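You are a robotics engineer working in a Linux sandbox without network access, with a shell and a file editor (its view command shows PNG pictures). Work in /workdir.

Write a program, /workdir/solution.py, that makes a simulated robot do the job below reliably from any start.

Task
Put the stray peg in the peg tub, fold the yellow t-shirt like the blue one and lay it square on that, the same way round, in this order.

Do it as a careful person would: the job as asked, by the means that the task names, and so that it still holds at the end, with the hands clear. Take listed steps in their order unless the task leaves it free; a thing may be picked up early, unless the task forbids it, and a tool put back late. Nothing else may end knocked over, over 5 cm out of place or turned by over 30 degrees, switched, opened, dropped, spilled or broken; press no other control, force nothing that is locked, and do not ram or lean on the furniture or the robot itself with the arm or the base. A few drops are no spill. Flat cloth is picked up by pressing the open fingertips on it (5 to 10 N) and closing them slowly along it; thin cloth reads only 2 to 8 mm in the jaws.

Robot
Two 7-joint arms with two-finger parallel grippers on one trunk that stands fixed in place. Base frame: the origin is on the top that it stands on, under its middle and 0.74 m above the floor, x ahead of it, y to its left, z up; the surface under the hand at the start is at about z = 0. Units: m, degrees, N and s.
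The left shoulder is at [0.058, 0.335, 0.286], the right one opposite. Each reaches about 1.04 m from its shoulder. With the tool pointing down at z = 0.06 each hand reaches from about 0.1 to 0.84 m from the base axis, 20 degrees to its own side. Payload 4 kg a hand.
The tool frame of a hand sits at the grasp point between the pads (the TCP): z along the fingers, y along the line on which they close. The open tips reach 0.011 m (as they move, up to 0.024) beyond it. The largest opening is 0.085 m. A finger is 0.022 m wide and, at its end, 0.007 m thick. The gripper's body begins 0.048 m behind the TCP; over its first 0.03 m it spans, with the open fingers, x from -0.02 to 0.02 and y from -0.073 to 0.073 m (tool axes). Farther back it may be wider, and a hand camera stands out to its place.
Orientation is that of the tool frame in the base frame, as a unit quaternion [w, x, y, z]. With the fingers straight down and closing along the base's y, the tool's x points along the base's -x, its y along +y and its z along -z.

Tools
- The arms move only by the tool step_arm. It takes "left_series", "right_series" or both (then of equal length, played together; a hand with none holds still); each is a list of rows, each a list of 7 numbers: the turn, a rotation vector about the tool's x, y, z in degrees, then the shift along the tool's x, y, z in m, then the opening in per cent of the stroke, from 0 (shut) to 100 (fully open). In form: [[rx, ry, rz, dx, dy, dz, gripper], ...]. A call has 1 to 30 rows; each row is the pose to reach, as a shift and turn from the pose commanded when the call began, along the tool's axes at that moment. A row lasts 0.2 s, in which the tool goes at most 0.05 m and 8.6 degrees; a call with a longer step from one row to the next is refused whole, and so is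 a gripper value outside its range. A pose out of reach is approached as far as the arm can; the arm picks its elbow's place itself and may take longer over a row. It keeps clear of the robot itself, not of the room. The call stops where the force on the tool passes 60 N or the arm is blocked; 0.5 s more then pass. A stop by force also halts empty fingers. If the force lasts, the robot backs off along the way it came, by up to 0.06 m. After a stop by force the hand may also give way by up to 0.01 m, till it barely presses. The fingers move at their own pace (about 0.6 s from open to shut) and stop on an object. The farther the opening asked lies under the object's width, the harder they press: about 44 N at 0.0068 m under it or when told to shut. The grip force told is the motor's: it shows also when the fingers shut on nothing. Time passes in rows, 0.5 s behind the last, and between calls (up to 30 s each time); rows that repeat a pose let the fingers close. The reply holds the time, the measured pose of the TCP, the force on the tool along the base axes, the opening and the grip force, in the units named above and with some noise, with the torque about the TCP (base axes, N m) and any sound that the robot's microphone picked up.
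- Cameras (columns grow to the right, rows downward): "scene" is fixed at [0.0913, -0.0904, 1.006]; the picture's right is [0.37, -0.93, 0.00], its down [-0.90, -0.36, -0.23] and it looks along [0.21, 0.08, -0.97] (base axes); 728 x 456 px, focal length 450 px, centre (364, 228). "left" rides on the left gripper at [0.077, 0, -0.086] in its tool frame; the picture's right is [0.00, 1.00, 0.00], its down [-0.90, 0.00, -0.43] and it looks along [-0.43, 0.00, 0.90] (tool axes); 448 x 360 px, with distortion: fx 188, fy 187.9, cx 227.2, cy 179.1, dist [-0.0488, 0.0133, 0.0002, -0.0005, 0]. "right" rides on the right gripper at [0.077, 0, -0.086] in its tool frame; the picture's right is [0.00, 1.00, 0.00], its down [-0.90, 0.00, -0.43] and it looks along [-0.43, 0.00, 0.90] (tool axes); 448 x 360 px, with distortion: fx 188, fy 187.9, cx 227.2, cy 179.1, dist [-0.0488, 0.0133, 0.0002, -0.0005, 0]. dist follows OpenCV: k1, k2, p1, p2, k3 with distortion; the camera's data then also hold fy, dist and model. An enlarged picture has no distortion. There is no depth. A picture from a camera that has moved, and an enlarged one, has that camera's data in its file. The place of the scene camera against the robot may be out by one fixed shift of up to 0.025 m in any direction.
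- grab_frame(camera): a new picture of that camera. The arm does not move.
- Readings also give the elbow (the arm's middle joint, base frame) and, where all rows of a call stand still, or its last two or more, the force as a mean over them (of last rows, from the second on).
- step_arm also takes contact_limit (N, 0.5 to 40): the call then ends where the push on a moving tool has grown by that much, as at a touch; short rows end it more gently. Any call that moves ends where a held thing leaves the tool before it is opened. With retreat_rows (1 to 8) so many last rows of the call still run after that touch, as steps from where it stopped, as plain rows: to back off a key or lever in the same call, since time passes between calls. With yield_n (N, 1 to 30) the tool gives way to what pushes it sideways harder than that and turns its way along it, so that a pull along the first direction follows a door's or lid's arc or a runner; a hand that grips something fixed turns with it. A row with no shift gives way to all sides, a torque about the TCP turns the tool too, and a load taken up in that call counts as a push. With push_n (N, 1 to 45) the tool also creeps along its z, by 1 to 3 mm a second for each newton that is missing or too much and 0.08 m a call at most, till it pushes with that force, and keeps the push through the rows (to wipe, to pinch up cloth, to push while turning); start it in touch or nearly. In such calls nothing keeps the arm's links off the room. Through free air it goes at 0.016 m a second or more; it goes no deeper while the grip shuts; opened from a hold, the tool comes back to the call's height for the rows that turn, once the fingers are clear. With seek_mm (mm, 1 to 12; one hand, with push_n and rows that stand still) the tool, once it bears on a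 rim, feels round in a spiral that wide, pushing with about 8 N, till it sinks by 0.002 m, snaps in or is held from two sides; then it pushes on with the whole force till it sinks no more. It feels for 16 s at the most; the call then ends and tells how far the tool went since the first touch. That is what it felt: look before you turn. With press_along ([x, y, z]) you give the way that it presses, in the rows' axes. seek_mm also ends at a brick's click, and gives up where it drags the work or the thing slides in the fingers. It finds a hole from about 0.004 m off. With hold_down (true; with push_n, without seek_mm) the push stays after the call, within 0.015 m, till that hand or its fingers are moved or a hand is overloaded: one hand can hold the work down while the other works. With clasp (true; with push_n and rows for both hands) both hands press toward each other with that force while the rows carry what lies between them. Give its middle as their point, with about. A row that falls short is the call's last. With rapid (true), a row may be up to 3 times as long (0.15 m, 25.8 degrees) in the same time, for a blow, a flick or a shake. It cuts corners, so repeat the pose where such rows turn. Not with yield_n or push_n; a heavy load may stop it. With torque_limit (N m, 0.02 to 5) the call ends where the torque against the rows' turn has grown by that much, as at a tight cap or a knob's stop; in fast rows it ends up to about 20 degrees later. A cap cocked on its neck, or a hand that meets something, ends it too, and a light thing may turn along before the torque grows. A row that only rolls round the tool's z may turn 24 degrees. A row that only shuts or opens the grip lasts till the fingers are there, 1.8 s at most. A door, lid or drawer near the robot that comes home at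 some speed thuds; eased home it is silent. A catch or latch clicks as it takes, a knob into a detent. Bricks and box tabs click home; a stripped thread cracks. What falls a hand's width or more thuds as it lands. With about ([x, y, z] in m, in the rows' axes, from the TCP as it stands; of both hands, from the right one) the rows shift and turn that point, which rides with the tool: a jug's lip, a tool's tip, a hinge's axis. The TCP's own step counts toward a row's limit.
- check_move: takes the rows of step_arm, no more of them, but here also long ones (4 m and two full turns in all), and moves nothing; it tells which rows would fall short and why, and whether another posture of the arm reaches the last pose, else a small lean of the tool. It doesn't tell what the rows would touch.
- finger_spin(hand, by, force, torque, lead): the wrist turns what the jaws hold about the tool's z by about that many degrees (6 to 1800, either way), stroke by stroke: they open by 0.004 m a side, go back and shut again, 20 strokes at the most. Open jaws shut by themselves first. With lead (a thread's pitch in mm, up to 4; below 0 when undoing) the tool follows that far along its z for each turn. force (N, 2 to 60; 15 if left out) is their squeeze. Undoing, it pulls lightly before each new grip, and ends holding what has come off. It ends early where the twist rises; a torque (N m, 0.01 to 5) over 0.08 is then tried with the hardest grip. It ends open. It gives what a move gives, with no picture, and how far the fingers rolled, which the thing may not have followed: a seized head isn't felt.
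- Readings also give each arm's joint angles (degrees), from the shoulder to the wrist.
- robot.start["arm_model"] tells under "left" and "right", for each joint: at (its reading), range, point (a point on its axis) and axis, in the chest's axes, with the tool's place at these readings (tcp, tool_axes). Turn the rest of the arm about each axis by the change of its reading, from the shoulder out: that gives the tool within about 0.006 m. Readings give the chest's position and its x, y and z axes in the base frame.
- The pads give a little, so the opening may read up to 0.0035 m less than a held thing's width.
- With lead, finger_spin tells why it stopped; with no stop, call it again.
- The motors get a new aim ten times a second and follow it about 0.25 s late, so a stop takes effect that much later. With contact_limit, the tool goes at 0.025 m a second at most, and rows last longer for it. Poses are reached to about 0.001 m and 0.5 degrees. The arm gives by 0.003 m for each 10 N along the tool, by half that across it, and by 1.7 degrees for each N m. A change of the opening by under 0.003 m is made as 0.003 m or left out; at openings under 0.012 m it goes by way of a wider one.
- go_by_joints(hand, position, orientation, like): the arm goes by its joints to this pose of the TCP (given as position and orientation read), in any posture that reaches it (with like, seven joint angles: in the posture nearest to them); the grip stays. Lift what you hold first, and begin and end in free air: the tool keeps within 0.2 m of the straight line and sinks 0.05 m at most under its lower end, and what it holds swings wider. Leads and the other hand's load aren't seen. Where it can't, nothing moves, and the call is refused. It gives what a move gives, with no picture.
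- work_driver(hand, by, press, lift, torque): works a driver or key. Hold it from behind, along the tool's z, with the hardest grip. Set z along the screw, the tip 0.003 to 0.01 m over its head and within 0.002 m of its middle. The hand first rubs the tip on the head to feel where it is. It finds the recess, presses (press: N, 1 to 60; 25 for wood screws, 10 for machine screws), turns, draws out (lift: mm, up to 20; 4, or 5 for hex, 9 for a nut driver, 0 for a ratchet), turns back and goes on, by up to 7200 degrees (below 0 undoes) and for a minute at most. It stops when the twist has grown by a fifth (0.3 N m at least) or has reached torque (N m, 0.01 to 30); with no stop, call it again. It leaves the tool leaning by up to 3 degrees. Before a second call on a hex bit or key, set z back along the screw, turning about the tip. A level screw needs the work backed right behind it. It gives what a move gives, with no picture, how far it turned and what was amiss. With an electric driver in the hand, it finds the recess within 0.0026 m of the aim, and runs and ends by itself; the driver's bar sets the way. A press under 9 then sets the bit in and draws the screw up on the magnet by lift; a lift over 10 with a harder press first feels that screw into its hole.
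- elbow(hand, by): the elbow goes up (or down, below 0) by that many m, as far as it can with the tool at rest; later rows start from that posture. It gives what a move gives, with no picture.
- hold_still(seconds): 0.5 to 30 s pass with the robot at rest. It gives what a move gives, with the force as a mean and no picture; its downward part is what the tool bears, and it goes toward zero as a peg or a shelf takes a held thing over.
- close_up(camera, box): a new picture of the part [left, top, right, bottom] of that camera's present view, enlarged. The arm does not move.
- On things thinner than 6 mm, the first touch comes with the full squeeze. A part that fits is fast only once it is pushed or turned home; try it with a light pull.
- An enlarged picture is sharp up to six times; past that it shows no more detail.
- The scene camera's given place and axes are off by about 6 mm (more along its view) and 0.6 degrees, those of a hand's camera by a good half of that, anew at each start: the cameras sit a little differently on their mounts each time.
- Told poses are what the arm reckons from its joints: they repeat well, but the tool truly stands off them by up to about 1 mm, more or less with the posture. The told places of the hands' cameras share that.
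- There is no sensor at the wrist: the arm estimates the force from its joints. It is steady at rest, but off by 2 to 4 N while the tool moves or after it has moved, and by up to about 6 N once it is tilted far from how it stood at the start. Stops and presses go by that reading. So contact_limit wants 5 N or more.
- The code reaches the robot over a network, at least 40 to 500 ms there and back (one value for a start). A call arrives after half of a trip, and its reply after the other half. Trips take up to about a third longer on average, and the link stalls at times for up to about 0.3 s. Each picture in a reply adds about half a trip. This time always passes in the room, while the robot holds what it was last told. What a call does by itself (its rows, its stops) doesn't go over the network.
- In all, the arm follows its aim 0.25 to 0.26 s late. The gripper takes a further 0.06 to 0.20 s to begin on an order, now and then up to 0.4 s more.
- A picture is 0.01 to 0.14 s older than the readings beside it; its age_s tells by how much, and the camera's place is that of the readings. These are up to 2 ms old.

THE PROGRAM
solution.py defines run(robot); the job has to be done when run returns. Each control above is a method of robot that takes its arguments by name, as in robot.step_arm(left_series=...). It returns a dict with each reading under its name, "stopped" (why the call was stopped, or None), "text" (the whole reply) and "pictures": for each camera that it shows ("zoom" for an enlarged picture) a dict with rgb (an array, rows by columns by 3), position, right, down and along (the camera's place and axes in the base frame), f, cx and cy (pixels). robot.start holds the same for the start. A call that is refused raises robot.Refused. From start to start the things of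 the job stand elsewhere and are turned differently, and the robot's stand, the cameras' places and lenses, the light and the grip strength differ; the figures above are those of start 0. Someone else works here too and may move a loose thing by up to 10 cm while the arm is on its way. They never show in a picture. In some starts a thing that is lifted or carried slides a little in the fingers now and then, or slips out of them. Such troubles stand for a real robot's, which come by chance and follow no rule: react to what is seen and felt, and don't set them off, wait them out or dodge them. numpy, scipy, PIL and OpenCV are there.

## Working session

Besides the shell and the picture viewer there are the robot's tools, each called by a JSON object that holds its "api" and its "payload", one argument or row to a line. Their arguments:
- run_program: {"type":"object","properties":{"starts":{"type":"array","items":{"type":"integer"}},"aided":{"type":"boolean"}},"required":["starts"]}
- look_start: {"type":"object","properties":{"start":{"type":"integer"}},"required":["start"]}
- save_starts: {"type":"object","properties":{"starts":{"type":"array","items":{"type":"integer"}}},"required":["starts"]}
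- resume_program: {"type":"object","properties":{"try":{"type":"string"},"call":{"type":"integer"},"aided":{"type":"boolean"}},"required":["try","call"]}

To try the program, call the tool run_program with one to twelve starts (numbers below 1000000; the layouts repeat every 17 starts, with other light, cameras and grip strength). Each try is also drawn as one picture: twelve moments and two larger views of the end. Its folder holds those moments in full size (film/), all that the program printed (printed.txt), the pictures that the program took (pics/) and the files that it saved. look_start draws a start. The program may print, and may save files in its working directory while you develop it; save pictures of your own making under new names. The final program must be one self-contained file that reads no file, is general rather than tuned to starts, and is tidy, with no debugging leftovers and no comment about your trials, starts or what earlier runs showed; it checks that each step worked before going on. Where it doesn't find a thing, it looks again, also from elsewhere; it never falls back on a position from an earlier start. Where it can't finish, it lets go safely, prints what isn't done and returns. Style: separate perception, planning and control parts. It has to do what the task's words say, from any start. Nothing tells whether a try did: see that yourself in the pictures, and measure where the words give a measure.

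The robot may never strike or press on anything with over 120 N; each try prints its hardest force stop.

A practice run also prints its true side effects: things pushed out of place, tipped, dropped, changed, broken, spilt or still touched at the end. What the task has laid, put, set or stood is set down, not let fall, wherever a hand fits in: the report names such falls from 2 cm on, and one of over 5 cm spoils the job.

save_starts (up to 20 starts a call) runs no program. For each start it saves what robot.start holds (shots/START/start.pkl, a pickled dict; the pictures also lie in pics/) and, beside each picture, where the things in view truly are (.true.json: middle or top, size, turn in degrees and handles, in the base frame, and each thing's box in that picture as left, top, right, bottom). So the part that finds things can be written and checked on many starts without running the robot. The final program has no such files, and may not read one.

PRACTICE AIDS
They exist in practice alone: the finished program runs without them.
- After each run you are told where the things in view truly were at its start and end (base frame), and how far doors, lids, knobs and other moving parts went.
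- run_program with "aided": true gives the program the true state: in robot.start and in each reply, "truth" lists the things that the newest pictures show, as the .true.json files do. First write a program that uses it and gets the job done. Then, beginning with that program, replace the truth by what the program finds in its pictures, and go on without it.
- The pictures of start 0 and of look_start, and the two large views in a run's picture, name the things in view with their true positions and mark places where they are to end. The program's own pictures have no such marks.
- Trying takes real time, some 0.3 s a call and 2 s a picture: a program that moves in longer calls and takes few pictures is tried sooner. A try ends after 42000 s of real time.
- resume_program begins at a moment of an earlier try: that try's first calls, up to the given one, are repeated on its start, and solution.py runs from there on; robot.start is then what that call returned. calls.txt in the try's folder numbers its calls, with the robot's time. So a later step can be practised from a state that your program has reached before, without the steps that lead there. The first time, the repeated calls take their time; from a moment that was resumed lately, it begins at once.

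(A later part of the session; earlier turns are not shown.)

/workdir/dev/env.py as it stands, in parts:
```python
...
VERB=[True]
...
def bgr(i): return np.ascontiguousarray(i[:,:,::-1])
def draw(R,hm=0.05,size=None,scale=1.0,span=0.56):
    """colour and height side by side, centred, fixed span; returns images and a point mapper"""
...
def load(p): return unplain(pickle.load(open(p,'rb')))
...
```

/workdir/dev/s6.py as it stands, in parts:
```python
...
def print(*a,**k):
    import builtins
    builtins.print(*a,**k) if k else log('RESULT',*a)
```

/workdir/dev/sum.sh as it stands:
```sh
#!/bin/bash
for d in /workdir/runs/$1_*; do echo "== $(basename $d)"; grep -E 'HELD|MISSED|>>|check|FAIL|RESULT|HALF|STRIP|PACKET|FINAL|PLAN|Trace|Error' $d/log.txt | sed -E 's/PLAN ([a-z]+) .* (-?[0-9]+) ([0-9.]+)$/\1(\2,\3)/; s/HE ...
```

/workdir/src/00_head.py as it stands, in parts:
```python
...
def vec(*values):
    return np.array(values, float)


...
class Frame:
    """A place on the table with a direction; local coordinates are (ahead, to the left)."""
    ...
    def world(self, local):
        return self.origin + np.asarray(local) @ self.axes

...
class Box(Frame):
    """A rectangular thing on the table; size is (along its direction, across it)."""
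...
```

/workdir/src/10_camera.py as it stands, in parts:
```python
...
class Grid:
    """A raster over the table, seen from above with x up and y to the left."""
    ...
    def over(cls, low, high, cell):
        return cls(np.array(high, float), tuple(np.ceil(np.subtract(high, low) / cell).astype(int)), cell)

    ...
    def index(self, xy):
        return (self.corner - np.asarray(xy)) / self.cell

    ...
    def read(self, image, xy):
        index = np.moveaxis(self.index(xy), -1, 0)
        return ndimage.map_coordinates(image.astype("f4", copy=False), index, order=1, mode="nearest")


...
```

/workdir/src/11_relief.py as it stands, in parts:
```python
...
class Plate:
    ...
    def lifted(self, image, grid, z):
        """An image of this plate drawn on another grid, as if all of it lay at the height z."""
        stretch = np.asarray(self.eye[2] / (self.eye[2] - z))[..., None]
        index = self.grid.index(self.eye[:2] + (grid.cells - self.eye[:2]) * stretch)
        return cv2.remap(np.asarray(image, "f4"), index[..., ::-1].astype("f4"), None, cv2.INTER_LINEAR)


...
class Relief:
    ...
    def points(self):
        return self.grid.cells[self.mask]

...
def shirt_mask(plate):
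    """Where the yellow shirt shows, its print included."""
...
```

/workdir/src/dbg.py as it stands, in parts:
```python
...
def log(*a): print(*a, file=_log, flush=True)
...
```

```bash
cd /workdir && dev/sum.sh 045 2>&1 | cut -c1-260 | head -120
```

```text
== 045_start104
corners(-57,0.26) 0.405 corners(38,0.38) 0.480 corners(20,0.28) 0.463 hem(-17,0.05) 0.332 move(0,0.11) HALF wider -0 shift -1.0 -0.6 [ 0.085 -0.153] move(0,0.07) STRIP [-0.44  -0.003] 88/-94 92/-93 93/-92 92/-91 92/-92 91/-92 89/-92 87/-91 wid=0.3 sid=0.1 hem=
== 045_start109
corners(-71,0.54) MISSED ['left'] 0.361 corners(25,0.82) 0.441 hem(7,0.11) 0.330 move(0,0.6) HALF wider -5 shift -1.0 0.5 [ 0.088 -0.153] move(0,0.07) STRIP [-0.435  0.005] 87/-95 90/-93 92/-92 93/-91 93/-91 93/-92 92/-92 89/-90 wid=0.2 sid=0.1 hem=0.1 move(0,
== 045_start113
corners(-50,0.39) MISSED ['left'] 0.355 corners(58,0.17) 0.474 corners(38,0.56) 0.501 hem(8,0.03) 0.332 move(0,0.57) HALF wider 12 shift 1.0 -0.8 [ 0.089 -0.153] move(0,0.1) STRIP [-0.423 -0.032] -30/-101 106/-107 98/-96 94/-95 92/-93 91/-92 88/-86 85/-84 wid=
== 045_start114
corners(-55,0.08) MISSED ['left'] 0.363 corners(17,0.93) 0.436 hem(-11,0.0) 0.330 move(0,0.0) HALF wider 6 shift -3.0 -0.6 [ 0.09  -0.152] move(0,0.16) STRIP [-0.438  0.004] 98/-94 97/-97 95/-94 94/-93 93/-92 91/-93 90/-91 88/-89 wid=0.1 sid=0.3 hem=0.2 move(0
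== 045_start89
corners(-55,0.28) 0.395 corners(14,0.52) 0.464 hem(-2,0.0) 0.334 move(0,0.2) HALF wider 7 shift -5.0 -1.2 [ 0.083 -0.152] move(0,0.11) STRIP [-0.432  0.004] 81/-85 86/-87 87/-86 86/-85 84/-84 82/-83 80/-82 80/-81 wid=0.2 sid=0.1 hem=0.2 move(0,1.86) PACKET -1.
== 045_start90
corners(-47,0.04) MISSED ['left'] 0.358 corners(58,0.3) 0.476 corners(36,0.21) 0.483 hem(8,0.0) 0.333 move(0,0.0) HALF wider -1 shift -3.0 -0.4 [ 0.083 -0.153] move(0,0.0) STRIP [-0.436  0.006] 85/-95 95/-93 93/-92 90/-91 90/-91 90/-90 89/-87 86/-82 wid=0.2 si
== 045_start91
corners(-70,0.35) 0.335 corners(23,0.18) 0.500 corners(32,0.29) 0.504 hem(2,0.0) 0.331   check: right hand would fall short: row 9, 10 (row 9: joint 7 at its end (1 is at the shoulder); short by 0.003 m and 27.0 degrees; another posture of the arm reaches t mo
== 045_start92
corners(-72,0.53) 0.368 corners(62,0.22) 0.487 corners(32,0.39) 0.512 hem(-2,0.12) 0.332 sleeves(-23,0.34) 0.500 hem(-4,0.12) 0.335   check: right hand would fall short: row 9, 10, 11 (row 9: the arm would meet the other arm; short by 0.037 m and 288.0 degrees
== 045_start93
corners(-67,0.21) 0.329 corners(18,0.3) 0.466 corners(26,0.81) 0.510 hem(-21,0.04) 0.331 move(0,0.0) HALF wider 11 shift -4.0 -0.3 [ 0.086 -0.152] move(0,0.0) STRIP [-0.434 -0.023] 102/35 101/-103 98/-96 95/-95 93/-94 91/-92 87/-89 84/-86 wid=0.0 sid=0.6 hem=0
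== 045_start95
corners(49,0.05) MISSED ['right'] 0.385 corners(46,0.61) MISSED ['right'] 0.468 corners(36,0.31) 0.459 corners(4,0.0) 0.457 corners(-22,0.04) 0.458 corners(25,0.16) 0.398 corners(-78,0.59) 0.385 hem(-84,0.42) 0.335 corners(5,0.0) 0.412 corners(34,0.22) 0.523 c
== 045_start96
corners(-51,0.34) 0.415 corners(66,0.61) 0.471 corners(37,0.66) 0.516 hem(4,0.1) 0.331 move(0,0.42) HALF wider 20 shift -13.0 -2.6 [ 0.097 -0.152]   check: left hand would fall short: row 9, 10 (row 9: the arm would meet the robot's body; short by 0.004 m and 
== 045_start98
corners(-32,0.13) 0.203 corners(-38,0.55) 0.460 corners(-45,0.81) 0.413 hem(-5,0.0) 0.331 move(0,0.0) HALF wider 11 shift -1.0 1.6 [ 0.096 -0.153] move(0,0.0) STRIP [-0.437  0.005] 87/-90 92/-92 92/-92 91/-89 89/-90 88/-90 87/-88 85/-86 wid=0.4 sid=0.2 hem=0.1
```

```bash
cd /workdir && for d in runs/045_*; do echo "== $d"; grep -E 'STRIP|PACKET|FINAL|RESULT' $d/log.txt | cut -c1-200; done; cd dev; N=3 python3 t36.py 045:90,91,114
```

```text
== runs/045_start104
STRIP [-0.44  -0.003] 88/-94 92/-93 93/-92 92/-91 92/-92 91/-92 89/-92 87/-91 wid=0.3 sid=0.1 hem=0.1
PACKET -0.2 [-0.226 -0.002] 89/-96 93/-96 94/-93 95/-95 95/-95 len=0.3 wid=0.1 sid=0.2 squ=0.2
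FINAL [-0.122  0.116] 101/-94 103/-97 107/-102 108/-106 102/-95 len=0.3 wid=0.6 sid=0.4 squ=0.2 edg=0.5 tur=0.0 col=0.2 smo=0.6 blue 0.0
RESULT Done: the peg is in the tub and the yellow t-shirt lies folded on the blue one.
== runs/045_start109
STRIP [-0.435  0.005] 87/-95 90/-93 92/-92 93/-91 93/-91 93/-92 92/-92 89/-90 wid=0.2 sid=0.1 hem=0.1
PACKET 4.3 [-0.21   0.017] 87/-102 91/-101 102/-92 105/-83 2/-79 len=0.4 wid=0.1 sid=0.8 squ=0.6
FINAL [-0.117  0.127] 111/-70 114/-88 110/-103 109/-104 96/-66 len=0.0 wid=0.5 sid=0.6 squ=0.5 edg=0.8 tur=0.7 col=0.3 smo=0.7 blue 0.0
RESULT Done: the peg is in the tub and the yellow t-shirt lies folded on the blue one.
== runs/045_start113
STRIP [-0.423 -0.032] -30/-101 106/-107 98/-96 94/-95 92/-93 91/-92 88/-86 85/-84 wid=0.0 sid=0.8 hem=0.3
RESULT Not done: fold the yellow t-shirt and lay it on the blue one (the yellow shirt was not found).
== runs/045_start114
STRIP [-0.438  0.004] 98/-94 97/-97 95/-94 94/-93 93/-92 91/-93 90/-91 88/-89 wid=0.1 sid=0.3 hem=0.2
STRIP [-0.434  0.008] 90/-96 94/-96 94/-94 94/-92 92/-92 91/-92 89/-91 86/-87 wid=0.1 sid=0.2 hem=0.2
PACKET -4.8 [-0.216  0.006] 80/-90 97/-96 94/-97 88/-104 82/0 len=0.2 wid=0.0 sid=0.5 squ=0.4
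FINAL [-0.121  0.112] 85/-84 101/-104 114/-124 120/-128 92/-129 len=0.4 wid=1.2 sid=1.0 squ=0.7 edg=1.4 tur=0.4 col=0.3 smo=0.7 blue 0.0
STRIP [-0.435  0.003] 92/-96 93/-96 93/-93 94/-93 94/-94 94/-93 93/-95 90/-92 wid=0.2 sid=0.2 hem=0.1
PACKET -1.4 [-0.225 -0.003] 83/-96 92/-95 94/-93 93/-92 95/-95 len=0.2 wid=0.2 sid=0.3 squ=0.1
FINAL [-0.111  0.117] 100/-94 103/-94 103/-96 107/-95 90/-94 len=0.1 wid=0.3 sid=0.3 squ=0.1 edg=0.4 tur=0.0 col=0.1 smo=0.6 blue 0.0
RESULT Done: the peg is in the tub and the yellow t-shirt lies folded on the blue one.
== runs/045_start89
STRIP [-0.432  0.004] 81/-85 86/-87 87/-86 86/-85 84/-84 82/-83 80/-82 80/-81 wid=0.2 sid=0.1 hem=0.2
PACKET -1.0 [-0.213  0.001] 82/-84 87/-84 82/-82 85/-85 85/-85 len=0.1 wid=0.4 sid=0.3 squ=0.1
FINAL [-0.109  0.118] 90/-83 96/-88 123/-94 117/-98 92/-92 len=0.1 wid=0.7 sid=1.1 squ=0.5 edg=1.2 tur=0.2 col=0.1 smo=0.6 blue 0.0
STRIP [-0.434  0.003] 83/-89 87/-89 88/-88 89/-87 88/-86 86/-86 82/-86 79/-85 wid=0.3 sid=0.1 hem=0.1
PACKET 0.5 [-0.207  0.004] 80/-95 86/-91 91/-85 94/-86 39/-85 len=0.0 wid=0.3 sid=0.7 squ=0.2
FINAL [-0.123  0.111] 97/-84 94/-90 116/-101 120/-106 97/-106 len=0.3 wid=0.9 sid=1.2 squ=0.4 edg=1.1 tur=0.1 col=0.1 smo=0.6 blue 0.0
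STRIP [-0.436  0.003] 82/-93 91/-92 91/-90 89/-87 86/-87 84/-86 83/-83 79/-80 wid=0.0 sid=0.3 hem=0.2
PACKET -0.3 [-0.216  0.004] 83/-96 90/-90 91/-89 89/-90 88/-90 len=0.1 wid=0.0 sid=0.5 squ=0.1
FINAL [-0.112  0.119] 90/-88 94/-90 117/-95 113/-99 89/-92 len=0.1 wid=0.7 sid=1.0 squ=0.3 edg=1.1 tur=0.2 col=0.2 smo=0.6 blue 0.0
RESULT Not done: fold the yellow t-shirt and lay it on the blue one (the yellow shirt does not lie neatly on the pile).
== runs/045_start90
STRIP [-0.436  0.006] 85/-95 95/-93 93/-92 90/-91 90/-91 90/-90 89/-87 86/-82 wid=0.2 sid=0.3 hem=0.2
PACKET -1.7 [-0.214  0.002] 81/-98 96/-99 94/-97 96/-94 93/-94 len=0.2 wid=0.1 sid=0.2 squ=0.4
FINAL [-0.115  0.123] 99/-89 101/-94 108/-102 115/-107 102/-87 len=0.2 wid=0.4 sid=0.9 squ=0.3 edg=0.8 tur=0.0 col=0.3 smo=0.8 blue 0.0
STRIP [-0.437  0.005] 92/-92 93/-93 94/-94 94/-94 93/-94 91/-91 88/-87 86/-86 wid=0.0 sid=0.1 hem=0.2
PACKET -1.4 [-0.219  0.001] 94/-94 96/-94 95/-96 95/-96 95/-93 len=0.0 wid=0.1 sid=0.1 squ=0.1
FINAL [-0.113  0.125] 103/-88 103/-94 102/-102 100/-107 89/-79 len=0.1 wid=0.4 sid=0.4 squ=0.2 edg=0.5 tur=0.4 col=0.1 smo=0.7 blue 0.0
RESULT Done: the peg is in the tub and the yellow t-shirt lies folded on the blue one.
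== runs/045_start91
STRIP [-0.436  0.005] 82/-89 90/-89 90/-88 89/-87 87/-88 86/-87 85/-86 83/-85 wid=0.5 sid=0.2 hem=0.1
PACKET 0.1 [-0.221 -0.006] 80/-85 93/-89 90/-90 89/-88 89/-88 len=0.0 wid=0.4 sid=0.3 squ=0.1
FINAL [-0.108  0.123] 92/-80 95/-101 99/-117 99/-108 84/-96 len=0.1 wid=0.4 sid=1.0 squ=0.6 edg=0.9 tur=0.2 col=0.0 smo=0.6 blue 0.0
STRIP [-0.434  0.004] 88/-97 98/-97 95/-94 91/-91 90/-91 88/-90 87/-86 85/-82 wid=0.1 sid=0.4 hem=0.2
PACKET 5.1 [-0.213 -0.011] 89/-92 97/-93 95/-93 89/-92 89/-90 len=0.2 wid=0.1 sid=0.3 squ=0.3
FINAL [-0.107  0.123] 90/-89 93/-94 99/-102 101/-106 84/-84 len=0.1 wid=0.3 sid=0.5 squ=0.3 edg=0.5 tur=0.1 col=0.3 smo=0.7 blue 0.0
RESULT Done: the peg is in the tub and the yellow t-shirt lies folded on the blue one.
== runs/045_start92
STRIP [-0.435  0.003] 88/-93 88/-89 88/-88 88/-88 87/-88 87/-88 86/-86 85/-84 wid=0.5 sid=0.1 hem=0.1
PACKET 1.8 [-0.209  0.001] 91/-93 92/-89 91/-93 94/-94 90/-90 len=0.2 wid=0.2 sid=0.3 squ=0.1
FINAL [-0.119  0.114] 95/-85 97/-95 104/-96 105/-100 92/-98 len=0.2 wid=0.3 sid=0.4 squ=0.3 edg=0.4 tur=0.1 col=0.5 smo=0.7 blue 0.0
RESULT Done: the peg is in the tub and the yellow t-shirt lies folded on the blue one.
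== runs/045_start93
STRIP [-0.434 -0.023] 102/35 101/-103 98/-96 95/-95 93/-94 91/-92 87/-89 84/-86 wid=0.0 sid=0.6 hem=0.3
PACKET 1.4 [-0.22  -0.019] 103/-82 104/-106 99/-99 94/-96 93/-94 len=0.2 wid=0.3 sid=0.5 squ=0.2
FINAL [-0.125  0.114] 98/-91 103/-94 109/-101 113/-106 108/-106 len=0.4 wid=0.7 sid=0.4 squ=0.3 edg=0.7 tur=0.1 col=0.0 smo=0.6 blue 0.0
RESULT Done: the peg is in the tub and the yellow t-shirt lies folded on the blue one.
== runs/045_start95
STRIP [-0.443  0.003] 99/-100 98/-99 95/-95 93/-92 90/-90 88/-88 85/-85 83/-84 wid=0.1 sid=0.4 hem=0.2
STRIP [-0.432  0.009] 95/-96 89/-94 90/-92 93/-89 91/-90 89/-89 87/-87 84/-84 wid=0.3 sid=0.3 hem=0.2
PACKET 1.3 [-0.214  0.006] 89/-92 96/-95 97/-97 90/-93 89/-92 len=0.1 wid=0.0 sid=0.2 squ=0.2
FINAL [-0.111  0.118] 95/-92 100/-97 109/-104 111/-104 102/-100 len=0.0 wid=0.6 sid=0.4 squ=0.3 edg=0.6 tur=0.1 col=0.5 smo=0.7 blue 0.0
RESULT Done: the peg is in the tub and the yellow t-shirt lies folded on the blue one.
== runs/045_start96
STRIP [-0.434 -0.031] 97/43 103/-105 99/-99 96/-96 93/-95 91/-92 91/-90 86/-85 wid=0.2 sid=0.6 hem=0.3
PACKET 7.3 [-0.218 -0.013] 93/-48 100/-113 112/-100 111/-83 -5/-70 len=0.1 wid=0.3 sid=1.0 squ=1.0
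STRIP [-0.442 -0.036] 76/58 92/-94 91/-91 92/-92 93/-92 91/-92 90/-91 88/-91 wid=0.3 sid=0.1 hem=0.1
PACKET 3.2 [-0.221 -0.028] 91/11 100/-96 96/-96 89/-97 87/-94 len=0.0 wid=0.1 sid=0.5 squ=0.2
FINAL [-0.117  0.117] 90/-91 86/-95 87/-103 93/-108 92/-107 len=0.2 wid=0.1 sid=0.5 squ=0.3 edg=0.5 tur=0.2 col=0.3 smo=0.7 blue 0.0
RESULT Done: the peg is in the tub and the yellow t-shirt lies folded on the blue one.
== runs/045_start98
STRIP [-0.437  0.005] 87/-90 92/-92 92/-92 91/-89 89/-90 88/-90 87/-88 85/-86 wid=0.4 sid=0.2 hem=0.1
PACKET -0.5 [-0.21  -0.004] 86/-87 93/-95 96/-94 94/-95 92/-88 len=0.5 wid=0.1 sid=0.1 squ=0.2
FINAL [-0.111  0.111] 97/-93 95/-96 102/-105 104/-108 84/-101 len=0.3 wid=0.6 sid=0.3 squ=0.4 edg=0.5 tur=0.1 col=0.4 smo=0.6 blue 0.0
RESULT Done: the peg is in the tub and the yellow t-shirt lies folded on the blue one.
```

View /workdir/pics/a.png

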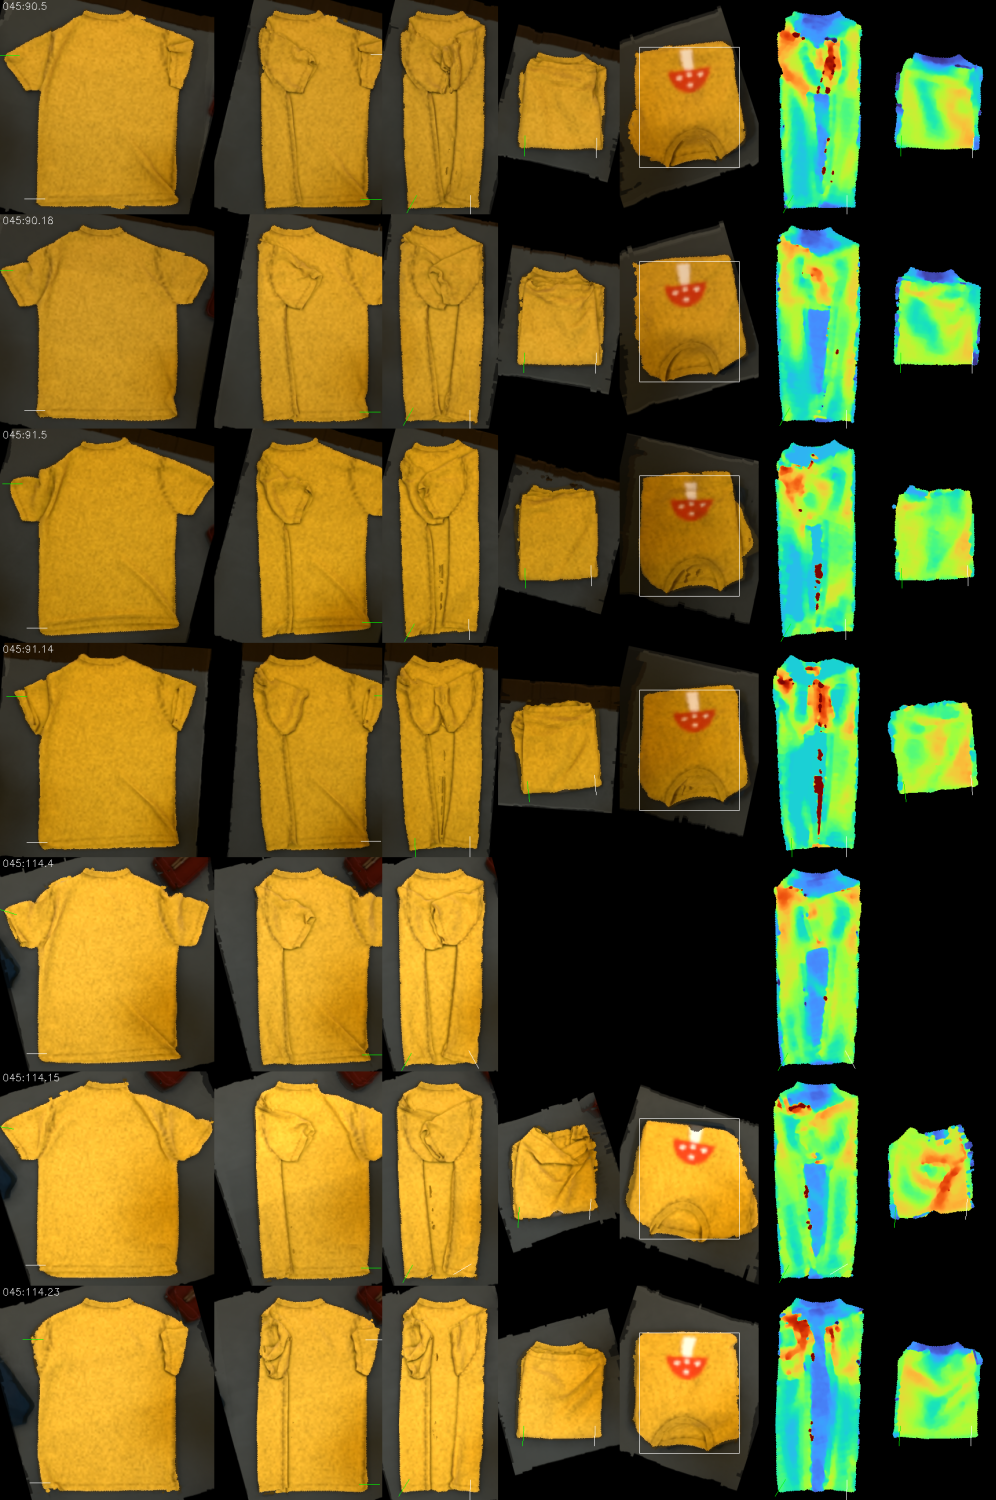

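```bash
cd /workdir && cat > dev/t53.py <<'E'
"""t53.py RUN..: truth at the end"""
import sys,glob,re,ast,numpy as np
np.set_printoptions(precision=3,suppress=True,linewidth=200)
for run in sys.argv[1:]:
  for d in sorted(glob.glob(f'/workdir/runs/{run}_*')):
    t=[l for l in open(d+'/log.txt') if l.startswith('TRUTH')]
    if not t or 'None' in t[0][:12]: continue
    a,b=t[0][6:].split('} {'); y=ast.literal_eval(a+'}'); p=ast.literal_eval('{'+b)
    if 'V' in __import__('os').environ: print(y); print(p); break
    c=np.array(p['centre'][:2]); an=np.radians(p['yaw']-90); A=np.array([[np.cos(an),np.sin(an)],[-np.sin(an),np.cos(an)]])
    L=lambda q:((np.array(q)[...,:2]-c)@A.T*1000).round().astype(int).tolist()
    print(d[-12:],y['size'],p['size'],L(y['corners']),L(y['neck']),'| blue',L(p['corners'])if 'corners' in p else '', y.get('top_z'))
E
V=1 python3 dev/t53.py 045; python3 dev/t53.py 045 044
```

```text
{'name': 'yellow t-shirt', 'centre': [0.295, 0.399, 0.053], 'corners': [[0.158, 0.463, 0.053], [0.212, 0.28, 0.049], [0.419, 0.339, 0.05], [0.361, 0.515, 0.059]], 'top_z': 0.073, 'own_corners': [[0.242, 0.337, 0.054], [0.204, 0.42, 0.05], [0.27, 0.357, 0.055], [0.233, 0.401, 0.047]], 'lies_open': 0.32, 'neck': [0.171, 0.395, 0.043]}
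{'name': 'folded blue t-shirt', 'centre': [0.283, 0.395, 0.031], 'size': [0.189, 0.229, 0.021], 'yaw': 105.0, 'tilt': 0, 'foot_top_z': [0.021, 0.042]}Traceback (most recent call last):
  File "/workdir/dev/t53.py", line 12, in <module>
    print(d[-12:],y['size'],p['size'],L(y['corners']),L(y['neck']),'| blue',L(p['corners'])if 'corners' in p else '', y.get('top_z'))
                  ~^^^^^^^^
KeyError: 'size'
```

```bash
cd /workdir && python3 - <<'E'
s=open('dev/t53.py').read()
s=s[:s.index("    print(d[-12:]")]+"""    C=np.array(y['corners'])[:,:2]; sd=np.sort(np.linalg.norm(C-np.roll(C,1,0),axis=1))[[0,2]]
    print(d[-12:],'dsize',((sd-p['size'][:2])*1000).round(),L(y['corners']),'neck',L(y['neck']),'hem',L(y['own_corners'][:2]), y.get('top_z'), p['size'][:2])
"""
open('dev/t53.py','w').write(s)
E
python3 dev/t53.py 045 044 043
```

```text
045_start104 dsize [ -4. -19.] [[-103, 98], [-98, -93], [117, -89], [106, 96]] neck [-108, 29] hem [[-55, -45], [-70, 45]] 0.073 [0.189, 0.229]
045_start109 dsize [ -9. -34.] [[-117, 77], [-62, -105], [128, -61], [77, 111]] neck [-98, 10] hem [[-61, -35], [-105, 79]] 0.078 [0.189, 0.229]
045_start113 dsize [-26.  -1.] [[-103, -323], [47, -495], [218, -410], [26, -223]] neck [-82, -279] hem [[77, -367], [152, -383]] -0.677 [0.189, 0.229]
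045_start114 dsize [-25. -29.] [[-109, 69], [-88, -93], [111, -88], [112, 92]] neck [-98, 17] hem [[-68, -45], [-67, 53]] 0.077 [0.189, 0.229]
/045_start89 dsize [-21. -29.] [[-87, -113], [121, -89], [111, 79], [-89, 69]] neck [-105, -15] hem [[-53, -45], [-49, 24]] 0.079 [0.189, 0.229]
/045_start90 dsize [ -9. -36.] [[-64, -110], [126, -76], [108, 103], [-99, 78]] neck [-101, 1] hem [[-51, -17], [-52, 38]] 0.082 [0.189, 0.229]
/045_start91 dsize [-20. -39.] [[-93, 79], [-66, -109], [122, -81], [108, 88]] neck [-95, -5] hem [[-58, -43], [-69, 31]] 0.078 [0.189, 0.229]
/045_start92 dsize [-15. -30.] [[-86, -101], [112, -76], [109, 98], [-117, 80]] neck [-108, 24] hem [[-59, -82], [-58, 41]] 0.081 [0.189, 0.229]
/045_start93 dsize [-19. -23.] [[-89, -110], [114, -83], [105, 87], [-100, 100]] neck [-116, -7] hem [[-74, -46], [-65, 43]] 0.074 [0.189, 0.229]
/045_start95 dsize [-12. -32.] [[-84, -100], [113, -86], [109, 91], [-78, 107]] neck [-104, -3] hem [[-49, -28], [-50, 61]] 0.083 [0.189, 0.229]
/045_start96 dsize [-16. -23.] [[-108, 86], [-96, -109], [108, -79], [100, 94]] neck [-113, -1] hem [[-61, -92], [-54, 34]] 0.077 [0.189, 0.229]
/045_start98 dsize [-11. -31.] [[-95, -98], [103, -85], [105, 93], [-74, 100]] neck [-102, -6] hem [[-97, -77], [-86, 58]] 0.079 [0.189, 0.229]
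/044_start82 dsize [ -7. -35.] [[-85, -90], [109, -90], [117, 91], [-93, 98]] neck [-95, 18] hem [[-65, -52], [-51, 32]] 0.078 [0.189, 0.229]
/044_start83 dsize [ -8. -44.] [[-79, 84], [-83, -101], [119, -87], [106, 93]] neck [-93, -12] hem [[-75, -50], [-76, 46]] 0.076 [0.189, 0.229]
/044_start84 dsize [-21. -38.] [[-88, 88], [-58, -106], [131, -73], [101, 92]] neck [-94, -4] hem [[-59, -46], [-89, 57]] 0.082 [0.189, 0.229]
/044_start85 dsize [ -2. -28.] [[-95, 93], [-86, -105], [114, -91], [109, 96]] neck [-103, 2] hem [[-66, -46], [-64, 59]] 0.074 [0.189, 0.229]
/044_start86 dsize [-19. -48.] [[-59, -105], [116, -78], [100, 92], [-82, 98]] neck [-88, 13] hem [[-71, -38], [-74, 44]] 0.083 [0.189, 0.229]
/044_start87 dsize [-12. -28.] [[-77, 104], [-82, -99], [118, -88], [119, 89]] neck [-97, -4] hem [[-48, -27], [-51, 57]] 0.08 [0.189, 0.229]
/044_start88 dsize [-30. -35.] [[-72, -106], [118, -72], [117, 87], [-93, 75]] neck [-96, 0] hem [[-71, -36], [-47, 37]] 0.085 [0.189, 0.229]
/044_start89 dsize [-132.  113.] [[182, -144], [310, -469], [362, -447], [240, -128]] neck [291, -291] hem [[341, -458], [222, -144]] 0.449 [0.189, 0.229]
/044_start92 dsize [-157.  238.] [[42, -132], [83, -597], [115, -602], [77, -123]] neck [135, -365] hem [[88, -176], [90, -465]] 0.45 [0.189, 0.229]
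/044_start94 dsize [-10. -26.] [[-92, -109], [109, -84], [104, 95], [-95, 107]] neck [-114, -12] hem [[-71, -39], [-77, 56]] 0.076 [0.189, 0.229]
/044_start96 dsize [-157.  216.] [[21, -133], [-236, -533], [-202, -533], [40, -159]] neck [-79, -407] hem [[-26, -160], [-153, -376]] 0.472 [0.189, 0.229]
/044_start97 dsize [-10. -34.] [[-67, 108], [-88, -107], [106, -94], [114, 84]] neck [-91, 4] hem [[-98, -83], [-92, 57]] 0.076 [0.189, 0.229]
/043_start70 dsize [  6. -12.] [[-162, 38], [-81, -140], [118, -47], [35, 129]] neck [-141, -48] hem [[-44, -68], [-83, 33]] 0.074 [0.189, 0.229]
/043_start71 dsize [-182.  288.] [[52, -86], [106, -600], [143, -596], [59, -83]] neck [145, -340] hem [[88, -478], [42, -218]] 0.452 [0.189, 0.229]
/043_start72 dsize [-154.   98.] [[208, -151], [309, -510], [369, -453], [242, -151]] neck [339, -397] hem [[196, -228], [266, -384]] 0.452 [0.189, 0.229]
/043_start73 dsize [-10. -18.] [[-92, -93], [119, -79], [112, 99], [-100, 93]] neck [-110, 15] hem [[-41, -31], [-49, 60]] 0.08 [0.189, 0.229]
/043_start74 dsize [-142.  111.] [[-47, -224], [-92, -561], [-45, -569], [6, -206]] neck [-23, -396] hem [[-68, -561], [6, -211]] 0.446 [0.189, 0.229]
/043_start75 dsize [ -8. -39.] [[25, -389], [211, -431], [239, -248], [65, -197]] neck [199, -318] hem [[204, -361], [218, -276]] 0.051 [0.189, 0.229]
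/043_start76 dsize [ -1. -20.] [[-109, -99], [108, -92], [107, 96], [-102, 104]] neck [-121, -3] hem [[-55, -60], [-45, 60]] 0.074 [0.189, 0.229]
/043_start77 dsize [-18. 169.] [[-105, -384], [293, -401], [305, -194], [-111, -213]] neck [322, -280] hem [[-84, -304], [-79, -241]] 0.034 [0.189, 0.229]
/043_start78 dsize [ -6. -19.] [[-101, -93], [114, -86], [111, 98], [-99, 90]] neck [-112, 16] hem [[-54, -49], [-49, 37]] 0.079 [0.189, 0.229]
/043_start79 dsize [ -2. -26.] [[-95, 97], [-77, -105], [127, -90], [91, 109]] neck [-118, -23] hem [[-21, -101], [-60, 84]] 0.082 [0.189, 0.229]
/043_start80 dsize [-21. -35.] [[-81, 102], [-90, -96], [104, -82], [112, 86]] neck [-97, -7] hem [[-90, -78], [-75, 68]] 0.078 [0.189, 0.229]
/043_start81 dsize [ -9. -24.] [[-98, -98], [106, -88], [104, 92], [-93, 108]] neck [-114, 0] hem [[-71, -54], [-69, 37]] 0.074 [0.189, 0.229]
```

```bash
cd /workdir && cat > dev/t54.py <<'E'
"""pile measure against truth"""
import sys,glob,re,ast,numpy as np
for run in sys.argv[1:]:
  for d in sorted(glob.glob(f'/workdir/runs/{run}_*')):
    txt=open(d+'/log.txt').read(); t=[l for l in txt.split('\n') if l.startswith('TRUTH')]
    if not t or 'None' in t[0][:12]: continue
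    p=ast.literal_eval('{'+t[0][6:].split('} {')[1]); c=np.array(p['centre'][:2]); an=np.radians(p['yaw']-90); A=np.array([[np.cos(an),np.sin(an)],[-np.sin(an),np.cos(an)]])
    out=[]
    for l in re.findall(r'PILE Box.*',txt)[-2:]:
        v=np.array(re.findall(r'-?\d+\.\d*(?:e-?\d+)?',l.replace('float64','')),float)
        out.append('d%s a%.1f s%s'%((((v[:2]-c)@A.T)*1000).round().astype(int),(v[2]-p['yaw']+90+180)%360-180,((v[3:5]-(.229,.189))*1000).round().astype(int)))
    print(d[-12:],c,*out,sep='  | ')
E
python3 dev/t54.py 045 044 043; grep -n -E "LOOK|FINAL" runs/045_start89/log.txt | grep -B1 FINAL | cut -c1-60; ls runs/045_start89/pics | tail -12
```

```text
045_start104  | [0.283 0.395]  | d[0 0] a-0.4 s[0 2]  | d[0 0] a-0.4 s[0 2]
045_start109  | [0.313 0.512]  | d[ 3 -1] a-0.7 s[1 0]  | d[2 1] a-0.1 s[2 0]
045_start113  | [0.325 0.459]  | d[-1  2] a2.1 s[-1  0]
045_start114  | [0.44 0.26]  | d[1 0] a0.7 s[-1  1]  | d[1 1] a1.4 s[0 1]
/045_start89  | [0.266 0.519]  | d[  3 -17] a3.6 s[ -1 -10]  | d[  3 -17] a3.1 s[ -2 -10]
/045_start90  | [0.442 0.5  ]  | d[1 1] a1.4 s[ 2 -1]  | d[1 2] a1.4 s[ 2 -1]
/045_start91  | [0.37  0.526]  | d[ 1 -4] a1.0 s[-4 -2]  | d[ 1 -3] a0.6 s[-4 -1]
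/045_start92  | [0.313 0.512]  | d[ 2 -1] a0.9 s[ 0 -1]  | d[2 0] a1.0 s[-1 -1]
/045_start93  | [0.4   0.362]  | d[ 1 -1] a0.1 s[0 1]  | d[ 1 -1] a0.7 s[-1  1]
/045_start95  | [0.316 0.419]  | d[2 0] a0.1 s[-1  0]  | d[2 0] a0.8 s[0 2]
/045_start96  | [0.326 0.461]  | d[-1  0] a1.4 s[-1  1]  | d[-2  0] a1.7 s[0 2]
/045_start98  | [0.316 0.39 ]  | d[4 0] a0.9 s[0 1]  | d[ 4 -1] a0.8 s[0 2]
/044_start82  | [0.306 0.531]  | d[ 5 -3] a0.6 s[-5 -9]  | d[ 4 -2] a0.8 s[-4 -8]
/044_start83  | [0.378 0.251]  | d[1 1] a1.5 s[-3 -2]  | d[1 0] a0.7 s[-2 -1]
/044_start84  | [0.394 0.488]  | d[ 0 -1] a0.8 s[-3 -1]  | d[ 1 -2] a0.7 s[-4 -1]
/044_start85  | [0.257 0.454]  | d[3 0] a0.6 s[-2 -1]  | d[2 0] a0.6 s[-3 -1]
/044_start86  | [0.307 0.48 ]  | d[ 4 -1] a0.9 s[-2 -2]  | d[ 4 -1] a0.4 s[-2 -1]
/044_start87  | [0.283 0.395]  | d[ 1 -1] a0.0 s[-1  0]  | d[ 1 -1] a-0.1 s[-1  1]
/044_start88  | [0.363 0.488]  | d[3 1] a0.7 s[0 1]  | d[2 1] a0.9 s[0 2]
/044_start89  | [0.266 0.519]
/044_start92  | [0.313 0.511]  | d[ 2 -1] a0.3 s[-2 -2]  | d[ 2 -1] a0.4 s[-1 -2]
/044_start94  | [0.31  0.526]  | d[ 1 -1] a1.0 s[-1 -1]  | d[ 1 -1] a0.3 s[0 0]
/044_start96  | [0.325 0.461]
/044_start97  | [0.44 0.26]  | d[ 2 -1] a0.9 s[-1  1]  | d[ 2 -1] a1.4 s[-1  1]
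/043_start70  | [0.283 0.395]  | d[-26  -6] a21.1 s[3 0]  | d[-26  -6] a21.0 s[3 1]
/043_start71  | [0.363 0.488]
/043_start72  | [0.266 0.519]
/043_start73  | [0.443 0.5  ]  | d[ 1 -1] a1.2 s[ 2 -1]  | d[1 1] a2.1 s[ 3 -1]
/043_start74  | [0.37  0.526]
/043_start75  | [0.312 0.512]  | d[1 1] a1.5 s[0 0]
/043_start76  | [0.4   0.362]  | d[2 1] a0.4 s[1 2]  | d[1 1] a0.3 s[3 2]
/043_start77  | [0.31  0.527]  | d[ 3 -1] a-0.1 s[-1 -1]
/043_start78  | [0.316 0.416]  | d[1 1] a0.8 s[-1  0]  | d[0 0] a-0.3 s[1 2]
/043_start79  | [0.326 0.459]  | d[7 2] a-2.2 s[0 1]  | d[7 2] a-1.5 s[-1  0]
/043_start80  | [0.44 0.26]  | d[1 1] a2.1 s[-1  1]  | d[2 2] a2.2 s[-1  2]
/043_start81  | [0.316 0.39 ]  | d[ 3 -2] a0.6 s[-2 -1]  | d[3 0] a1.6 s[-1 -1]
119:LOOK 8 area 0.041 open 0.28 floor [-0.0011  0.013  -0.00
120:FINAL [-0.109  0.118] 90/-83 96/-88 123/-94 117/-98 92/-
--
244:LOOK 18 area 0.043 open 0.3 floor [-0.0036  0.0114 -0.00
245:FINAL [-0.123  0.111] 97/-84 94/-90 116/-101 120/-106 97
--
354:LOOK 27 area 0.041 open 0.29 floor [-0.0031  0.01   -0.0
355:FINAL [-0.112  0.119] 90/-88 94/-90 117/-95 113/-99 89/-
468_left.json
468_left.png
469_right.json
469_right.png
470_zoom.json
470_zoom.png
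471_zoom.json
471_zoom.png
472_left.json
472_left.png
473_right.json
473_right.png
```

```bash
cd /workdir && grep -n "calib" -A1 runs/045_start89/log.txt | cut -c1-900; cat > dev/t55.py <<'E'
from env import *
VERB[0]=False
rows=[]
for a in sys.argv[1:]:
    import re
    run,s,k=re.split('[:.]',a); d=load(f'/workdir/runs/{run}_start{s}/look%02d.pkl'%int(k)); R=d['relief']
    A,B,px=draw(R,hm=.12,size=420,span=.34)
    t=d['truth']['yellow t-shirt']; p=d['truth']['folded blue t-shirt']; F=Frame(vec(*p['centre'][:2]),p['yaw']-90)
    for q in t['corners']: cv2.circle(A,px(q),3,(0,0,255),-1)
    cv2.polylines(A,[np.array([px(F.world((x*.1145,y*.0945))) for x,y in((1,1),(1,-1),(-1,-1),(-1,1))])],True,(255,255,255),1)
    c=(R.points.min(0)+R.points.max(0))/2; g=Grid.over(c-.17,c+.17,.34/420)
    P=[]
    for pl in d['plates']:
        im=bgr(np.clip(pl.lifted(pl.rgb,g,.07),0,255).astype('u1')); m=(pl.lifted(shirt_mask(pl),g,.07)>.5).astype('u1')
        cv2.drawContours(im,cv2.findContours(m,0,1)[0],-1,(0,255,0),1); P.append(im); print(pl.eye)
    rows.append(np.hstack([x[:420,:420] for x in P+[A,B]])); print(d['floor'],d['mounting'])
cv2.imwrite('/workdir/pics/a.png',np.vstack(rows))
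E
cd dev; python3 t55.py 045:89.27 045:93.9
```

```text
7:calib [(0, 2, 42), (0, 3, 27), (0, 4, 12), (0, 5, 5), (0, 8, 32), (0, 9, 12), (1, 2, 10), (1, 3, 35), (1, 4, 13), (1, 5, 28), (1, 8, 12), (1, 9, 19), (2, 3, 31), (2, 4, 23), (2, 5, 7), (2, 6, 11), (2, 9, 5), (3, 4, 28), (3, 5, 38), (3, 6, 27), (3, 7, 7), (3, 8, 28), (4, 5, 5), (5, 7, 13), (5, 8, 13), (5, 9, 31), (6, 8, 89), (6, 9, 31), (7, 8, 9), (7, 9, 24), (8, 9, 51)] [ 0.  -1.1 -1.  -0.8 -0.3 -0.2 -0.4  1.5  1.3  1.4  0.9  0. ] inl 463 718 0.0008946046993336474
8-  [15.9 21s] | l [0.32 0.21 0.5 ] s0 l[4. 0.] d[-0. -0. -0.] g85.1 F[0.9, 1.3, 0.3] e0.35 | r [ 0.3  -0.09  0.5 ] s0 l[6. 0.] d[-0.  0.  0.] g85.1 F[1.5, 0.0, -1.6] e-0.32
[0.401 0.45  0.567]
[0.346 0.152 0.505]
[-0.003  0.01  -0.005] {'left': array([ 0.   , -0.004, -0.004, -0.226, -0.075, -0.062]), 'right': array([-0.002,  0.005,  0.006,  0.42 ,  0.282,  0.013])}
[0.456 0.448 0.568]
[0.404 0.151 0.51 ]
[-0.004  0.008  0.002] {'left': array([ 0.002,  0.001, -0.002, -0.104, -0.209, -0.155]), 'right': array([-0.002, -0.   ,  0.002,  0.057, -0.152,  0.34 ])}
```

View /workdir/pics/a.png

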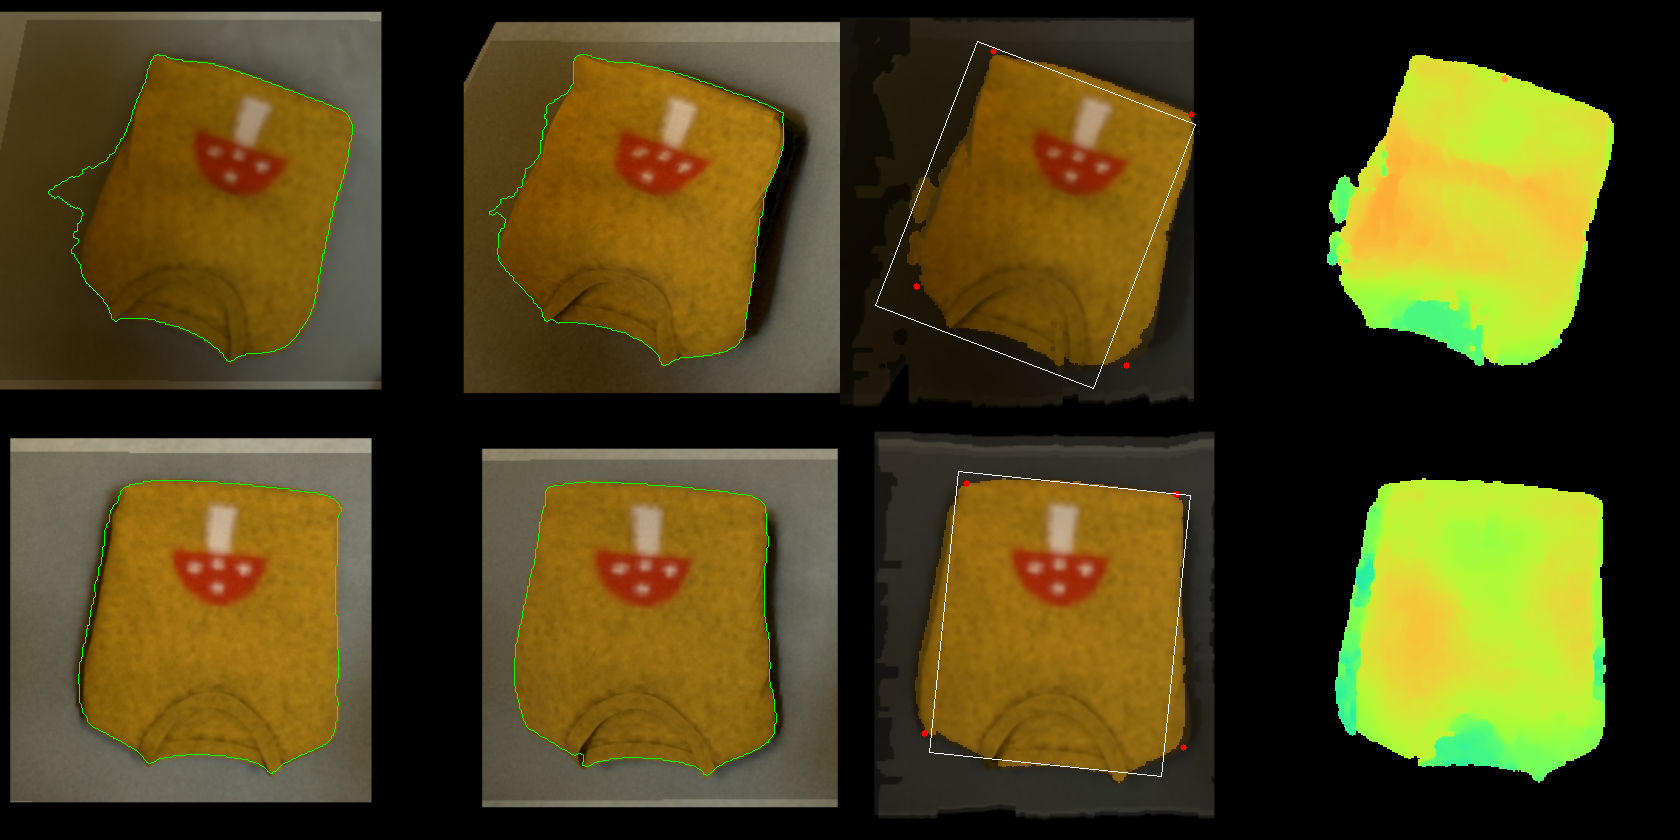

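```bash
cd /workdir && ls dev | tr '\n' ' '; head -c 600 runs/045_start89/pics/470_zoom.json; echo; grep -n -B3 "PILE" runs/045_start89/log.txt | cut -c1-200 | head -12; sed -n 1,400p runs/045_start89/calls.txt | awk '{print $1,$2,$4,$5,$6,$7,$8,$9}' | sed -n 150,175p | cut -c1-120; grep -l measure_pile dev/*.py
```

```text
data.py e1.py e2.py e3.py e4.py e5.py e6.py e7.py ed.py env.py feat.pkl feat.py kin.py layouts.py lib0.py lib1.py log.txt logs.sh mkdata.py mkstate.py mock.py pics.py r1.py r2.py r3.py r4.py r5.py s1.py s2.py s3.py s4.py s5.py s6.py see.py shots.py show.sh st1.py states sum.sh t1.py t10.py t11.py t12.py t13.py t14.py t15.py t16.py t17.py t18.py t19.py t2.py t20.py t21.py t22.py t23.py t24.py t25.py t26.py t27.py t28.py t29.py t3.py t30.py t31.py t32.py t33.py t34.py t35.py t36.py t37.py t38.py t39.py t4.py t40.py t41.py t42.py t43.py t44.py t45.py t46.py t47.py t48.py t49.py t5.py t50.py t51.py t52.py t53.py t54.py t55.py t6.py t7.py t8.py t9.py train.py tv.py viz.py {"position": [0.3958, 0.45, 0.5651], "right": [-0.0027, -1.0, -0.0005], "down": [-0.902, 0.0023, 0.4318], "along": [-0.4318, 0.0016, -0.902], "f": 607.4, "cx": 285.5, "cy": 322.9, "age_s": 0.036}
70-LOOK 4 area 0.144 open 0.98 floor [-0.0012  0.0091 -0.0052]
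71-  flat? mis 4.6 ang 24 [1.  1.  0.9 1. ] down  [0.0044 0.0051 0.0056]
72-  [127.4 1130s] | l [0.34 0.45 0.48] s0 l[0. 0.] d[-0. -0. -0.] g85.1 F[0.0, 1.3, 1.1] e0.34 | r [0.279 0.148 0.419] s0 l[2. 0.] d[-1. -2. -1.] g84.8 F[-0.3, 0.6, -1.8] e-0.12
73:PILE Box(origin=array([0.26787685, 0.51195268]), angle=np.float64(-19.653823852539062), size=array([0.22594312, 0.17693463]), top=np.float64(0.044706990851115895))
--
107-LOOK 7 area 0.033 open 0.25 floor [-0.0011  0.013  -0.0042]
108-PACKET -1.0 [-0.213  0.001] 82/-84 87/-84 82/-82 85/-85 85/-85 len=0.1 wid=0.4 sid=0.3 squ=0.1
109-  [210.3 1715s] | l [0.34  0.449 0.48 ] s0 l[0. 0.] d[-0. -1. -0.] g85.1 F[0.6, 1.0, -0.1] e0.34 | r [0.28  0.148 0.42 ] s0 l[2. 0.] d[-0. -2. -1.] g85.1 F[-0.2, -0.2, -0.7] e-0.12
110:PILE Box(origin=array([0.26713456, 0.50834553]), angle=np.float64(-23.805946350097656), size=array([0.22465659, 0.18049673]), top=np.float64(0.04219520094941737))
--
195-LOOK 14 area 0.141 open 0.97 floor [-0.0008  0.0091 -0.0044]
196-  flat? mis 3.9 ang 24 [1. 1. 1. 1.] down  [0.0045 0.0059 0.0082]
150 236.9 grab_frame     
151 237.2 close_up     
152 237.3 close_up     
153 238.4 check_move     
154 241.6 step_arm     
155 244.0 step_arm     
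156 247.4 step_arm     
157 250.4 step_arm     
158 252.1 step_arm     
159 256.5 step_arm     
160 258.1 go_by_joints     
161 258.1 grab_frame     
162 258.2 grab_frame     
163 258.5 close_up     
164 258.6 close_up     
165 259.7 check_move     
166 262.3 step_arm     
167 265.4 step_arm     
168 269.6 step_arm     
169 272.1 step_arm     
170 272.2 grab_frame     
171 278.3 step_arm     
172 281.8 step_arm     
173 282.8 step_arm     
174 285.6 step_arm     
175 287.5 go_by_joints     
dev/t5.py
```

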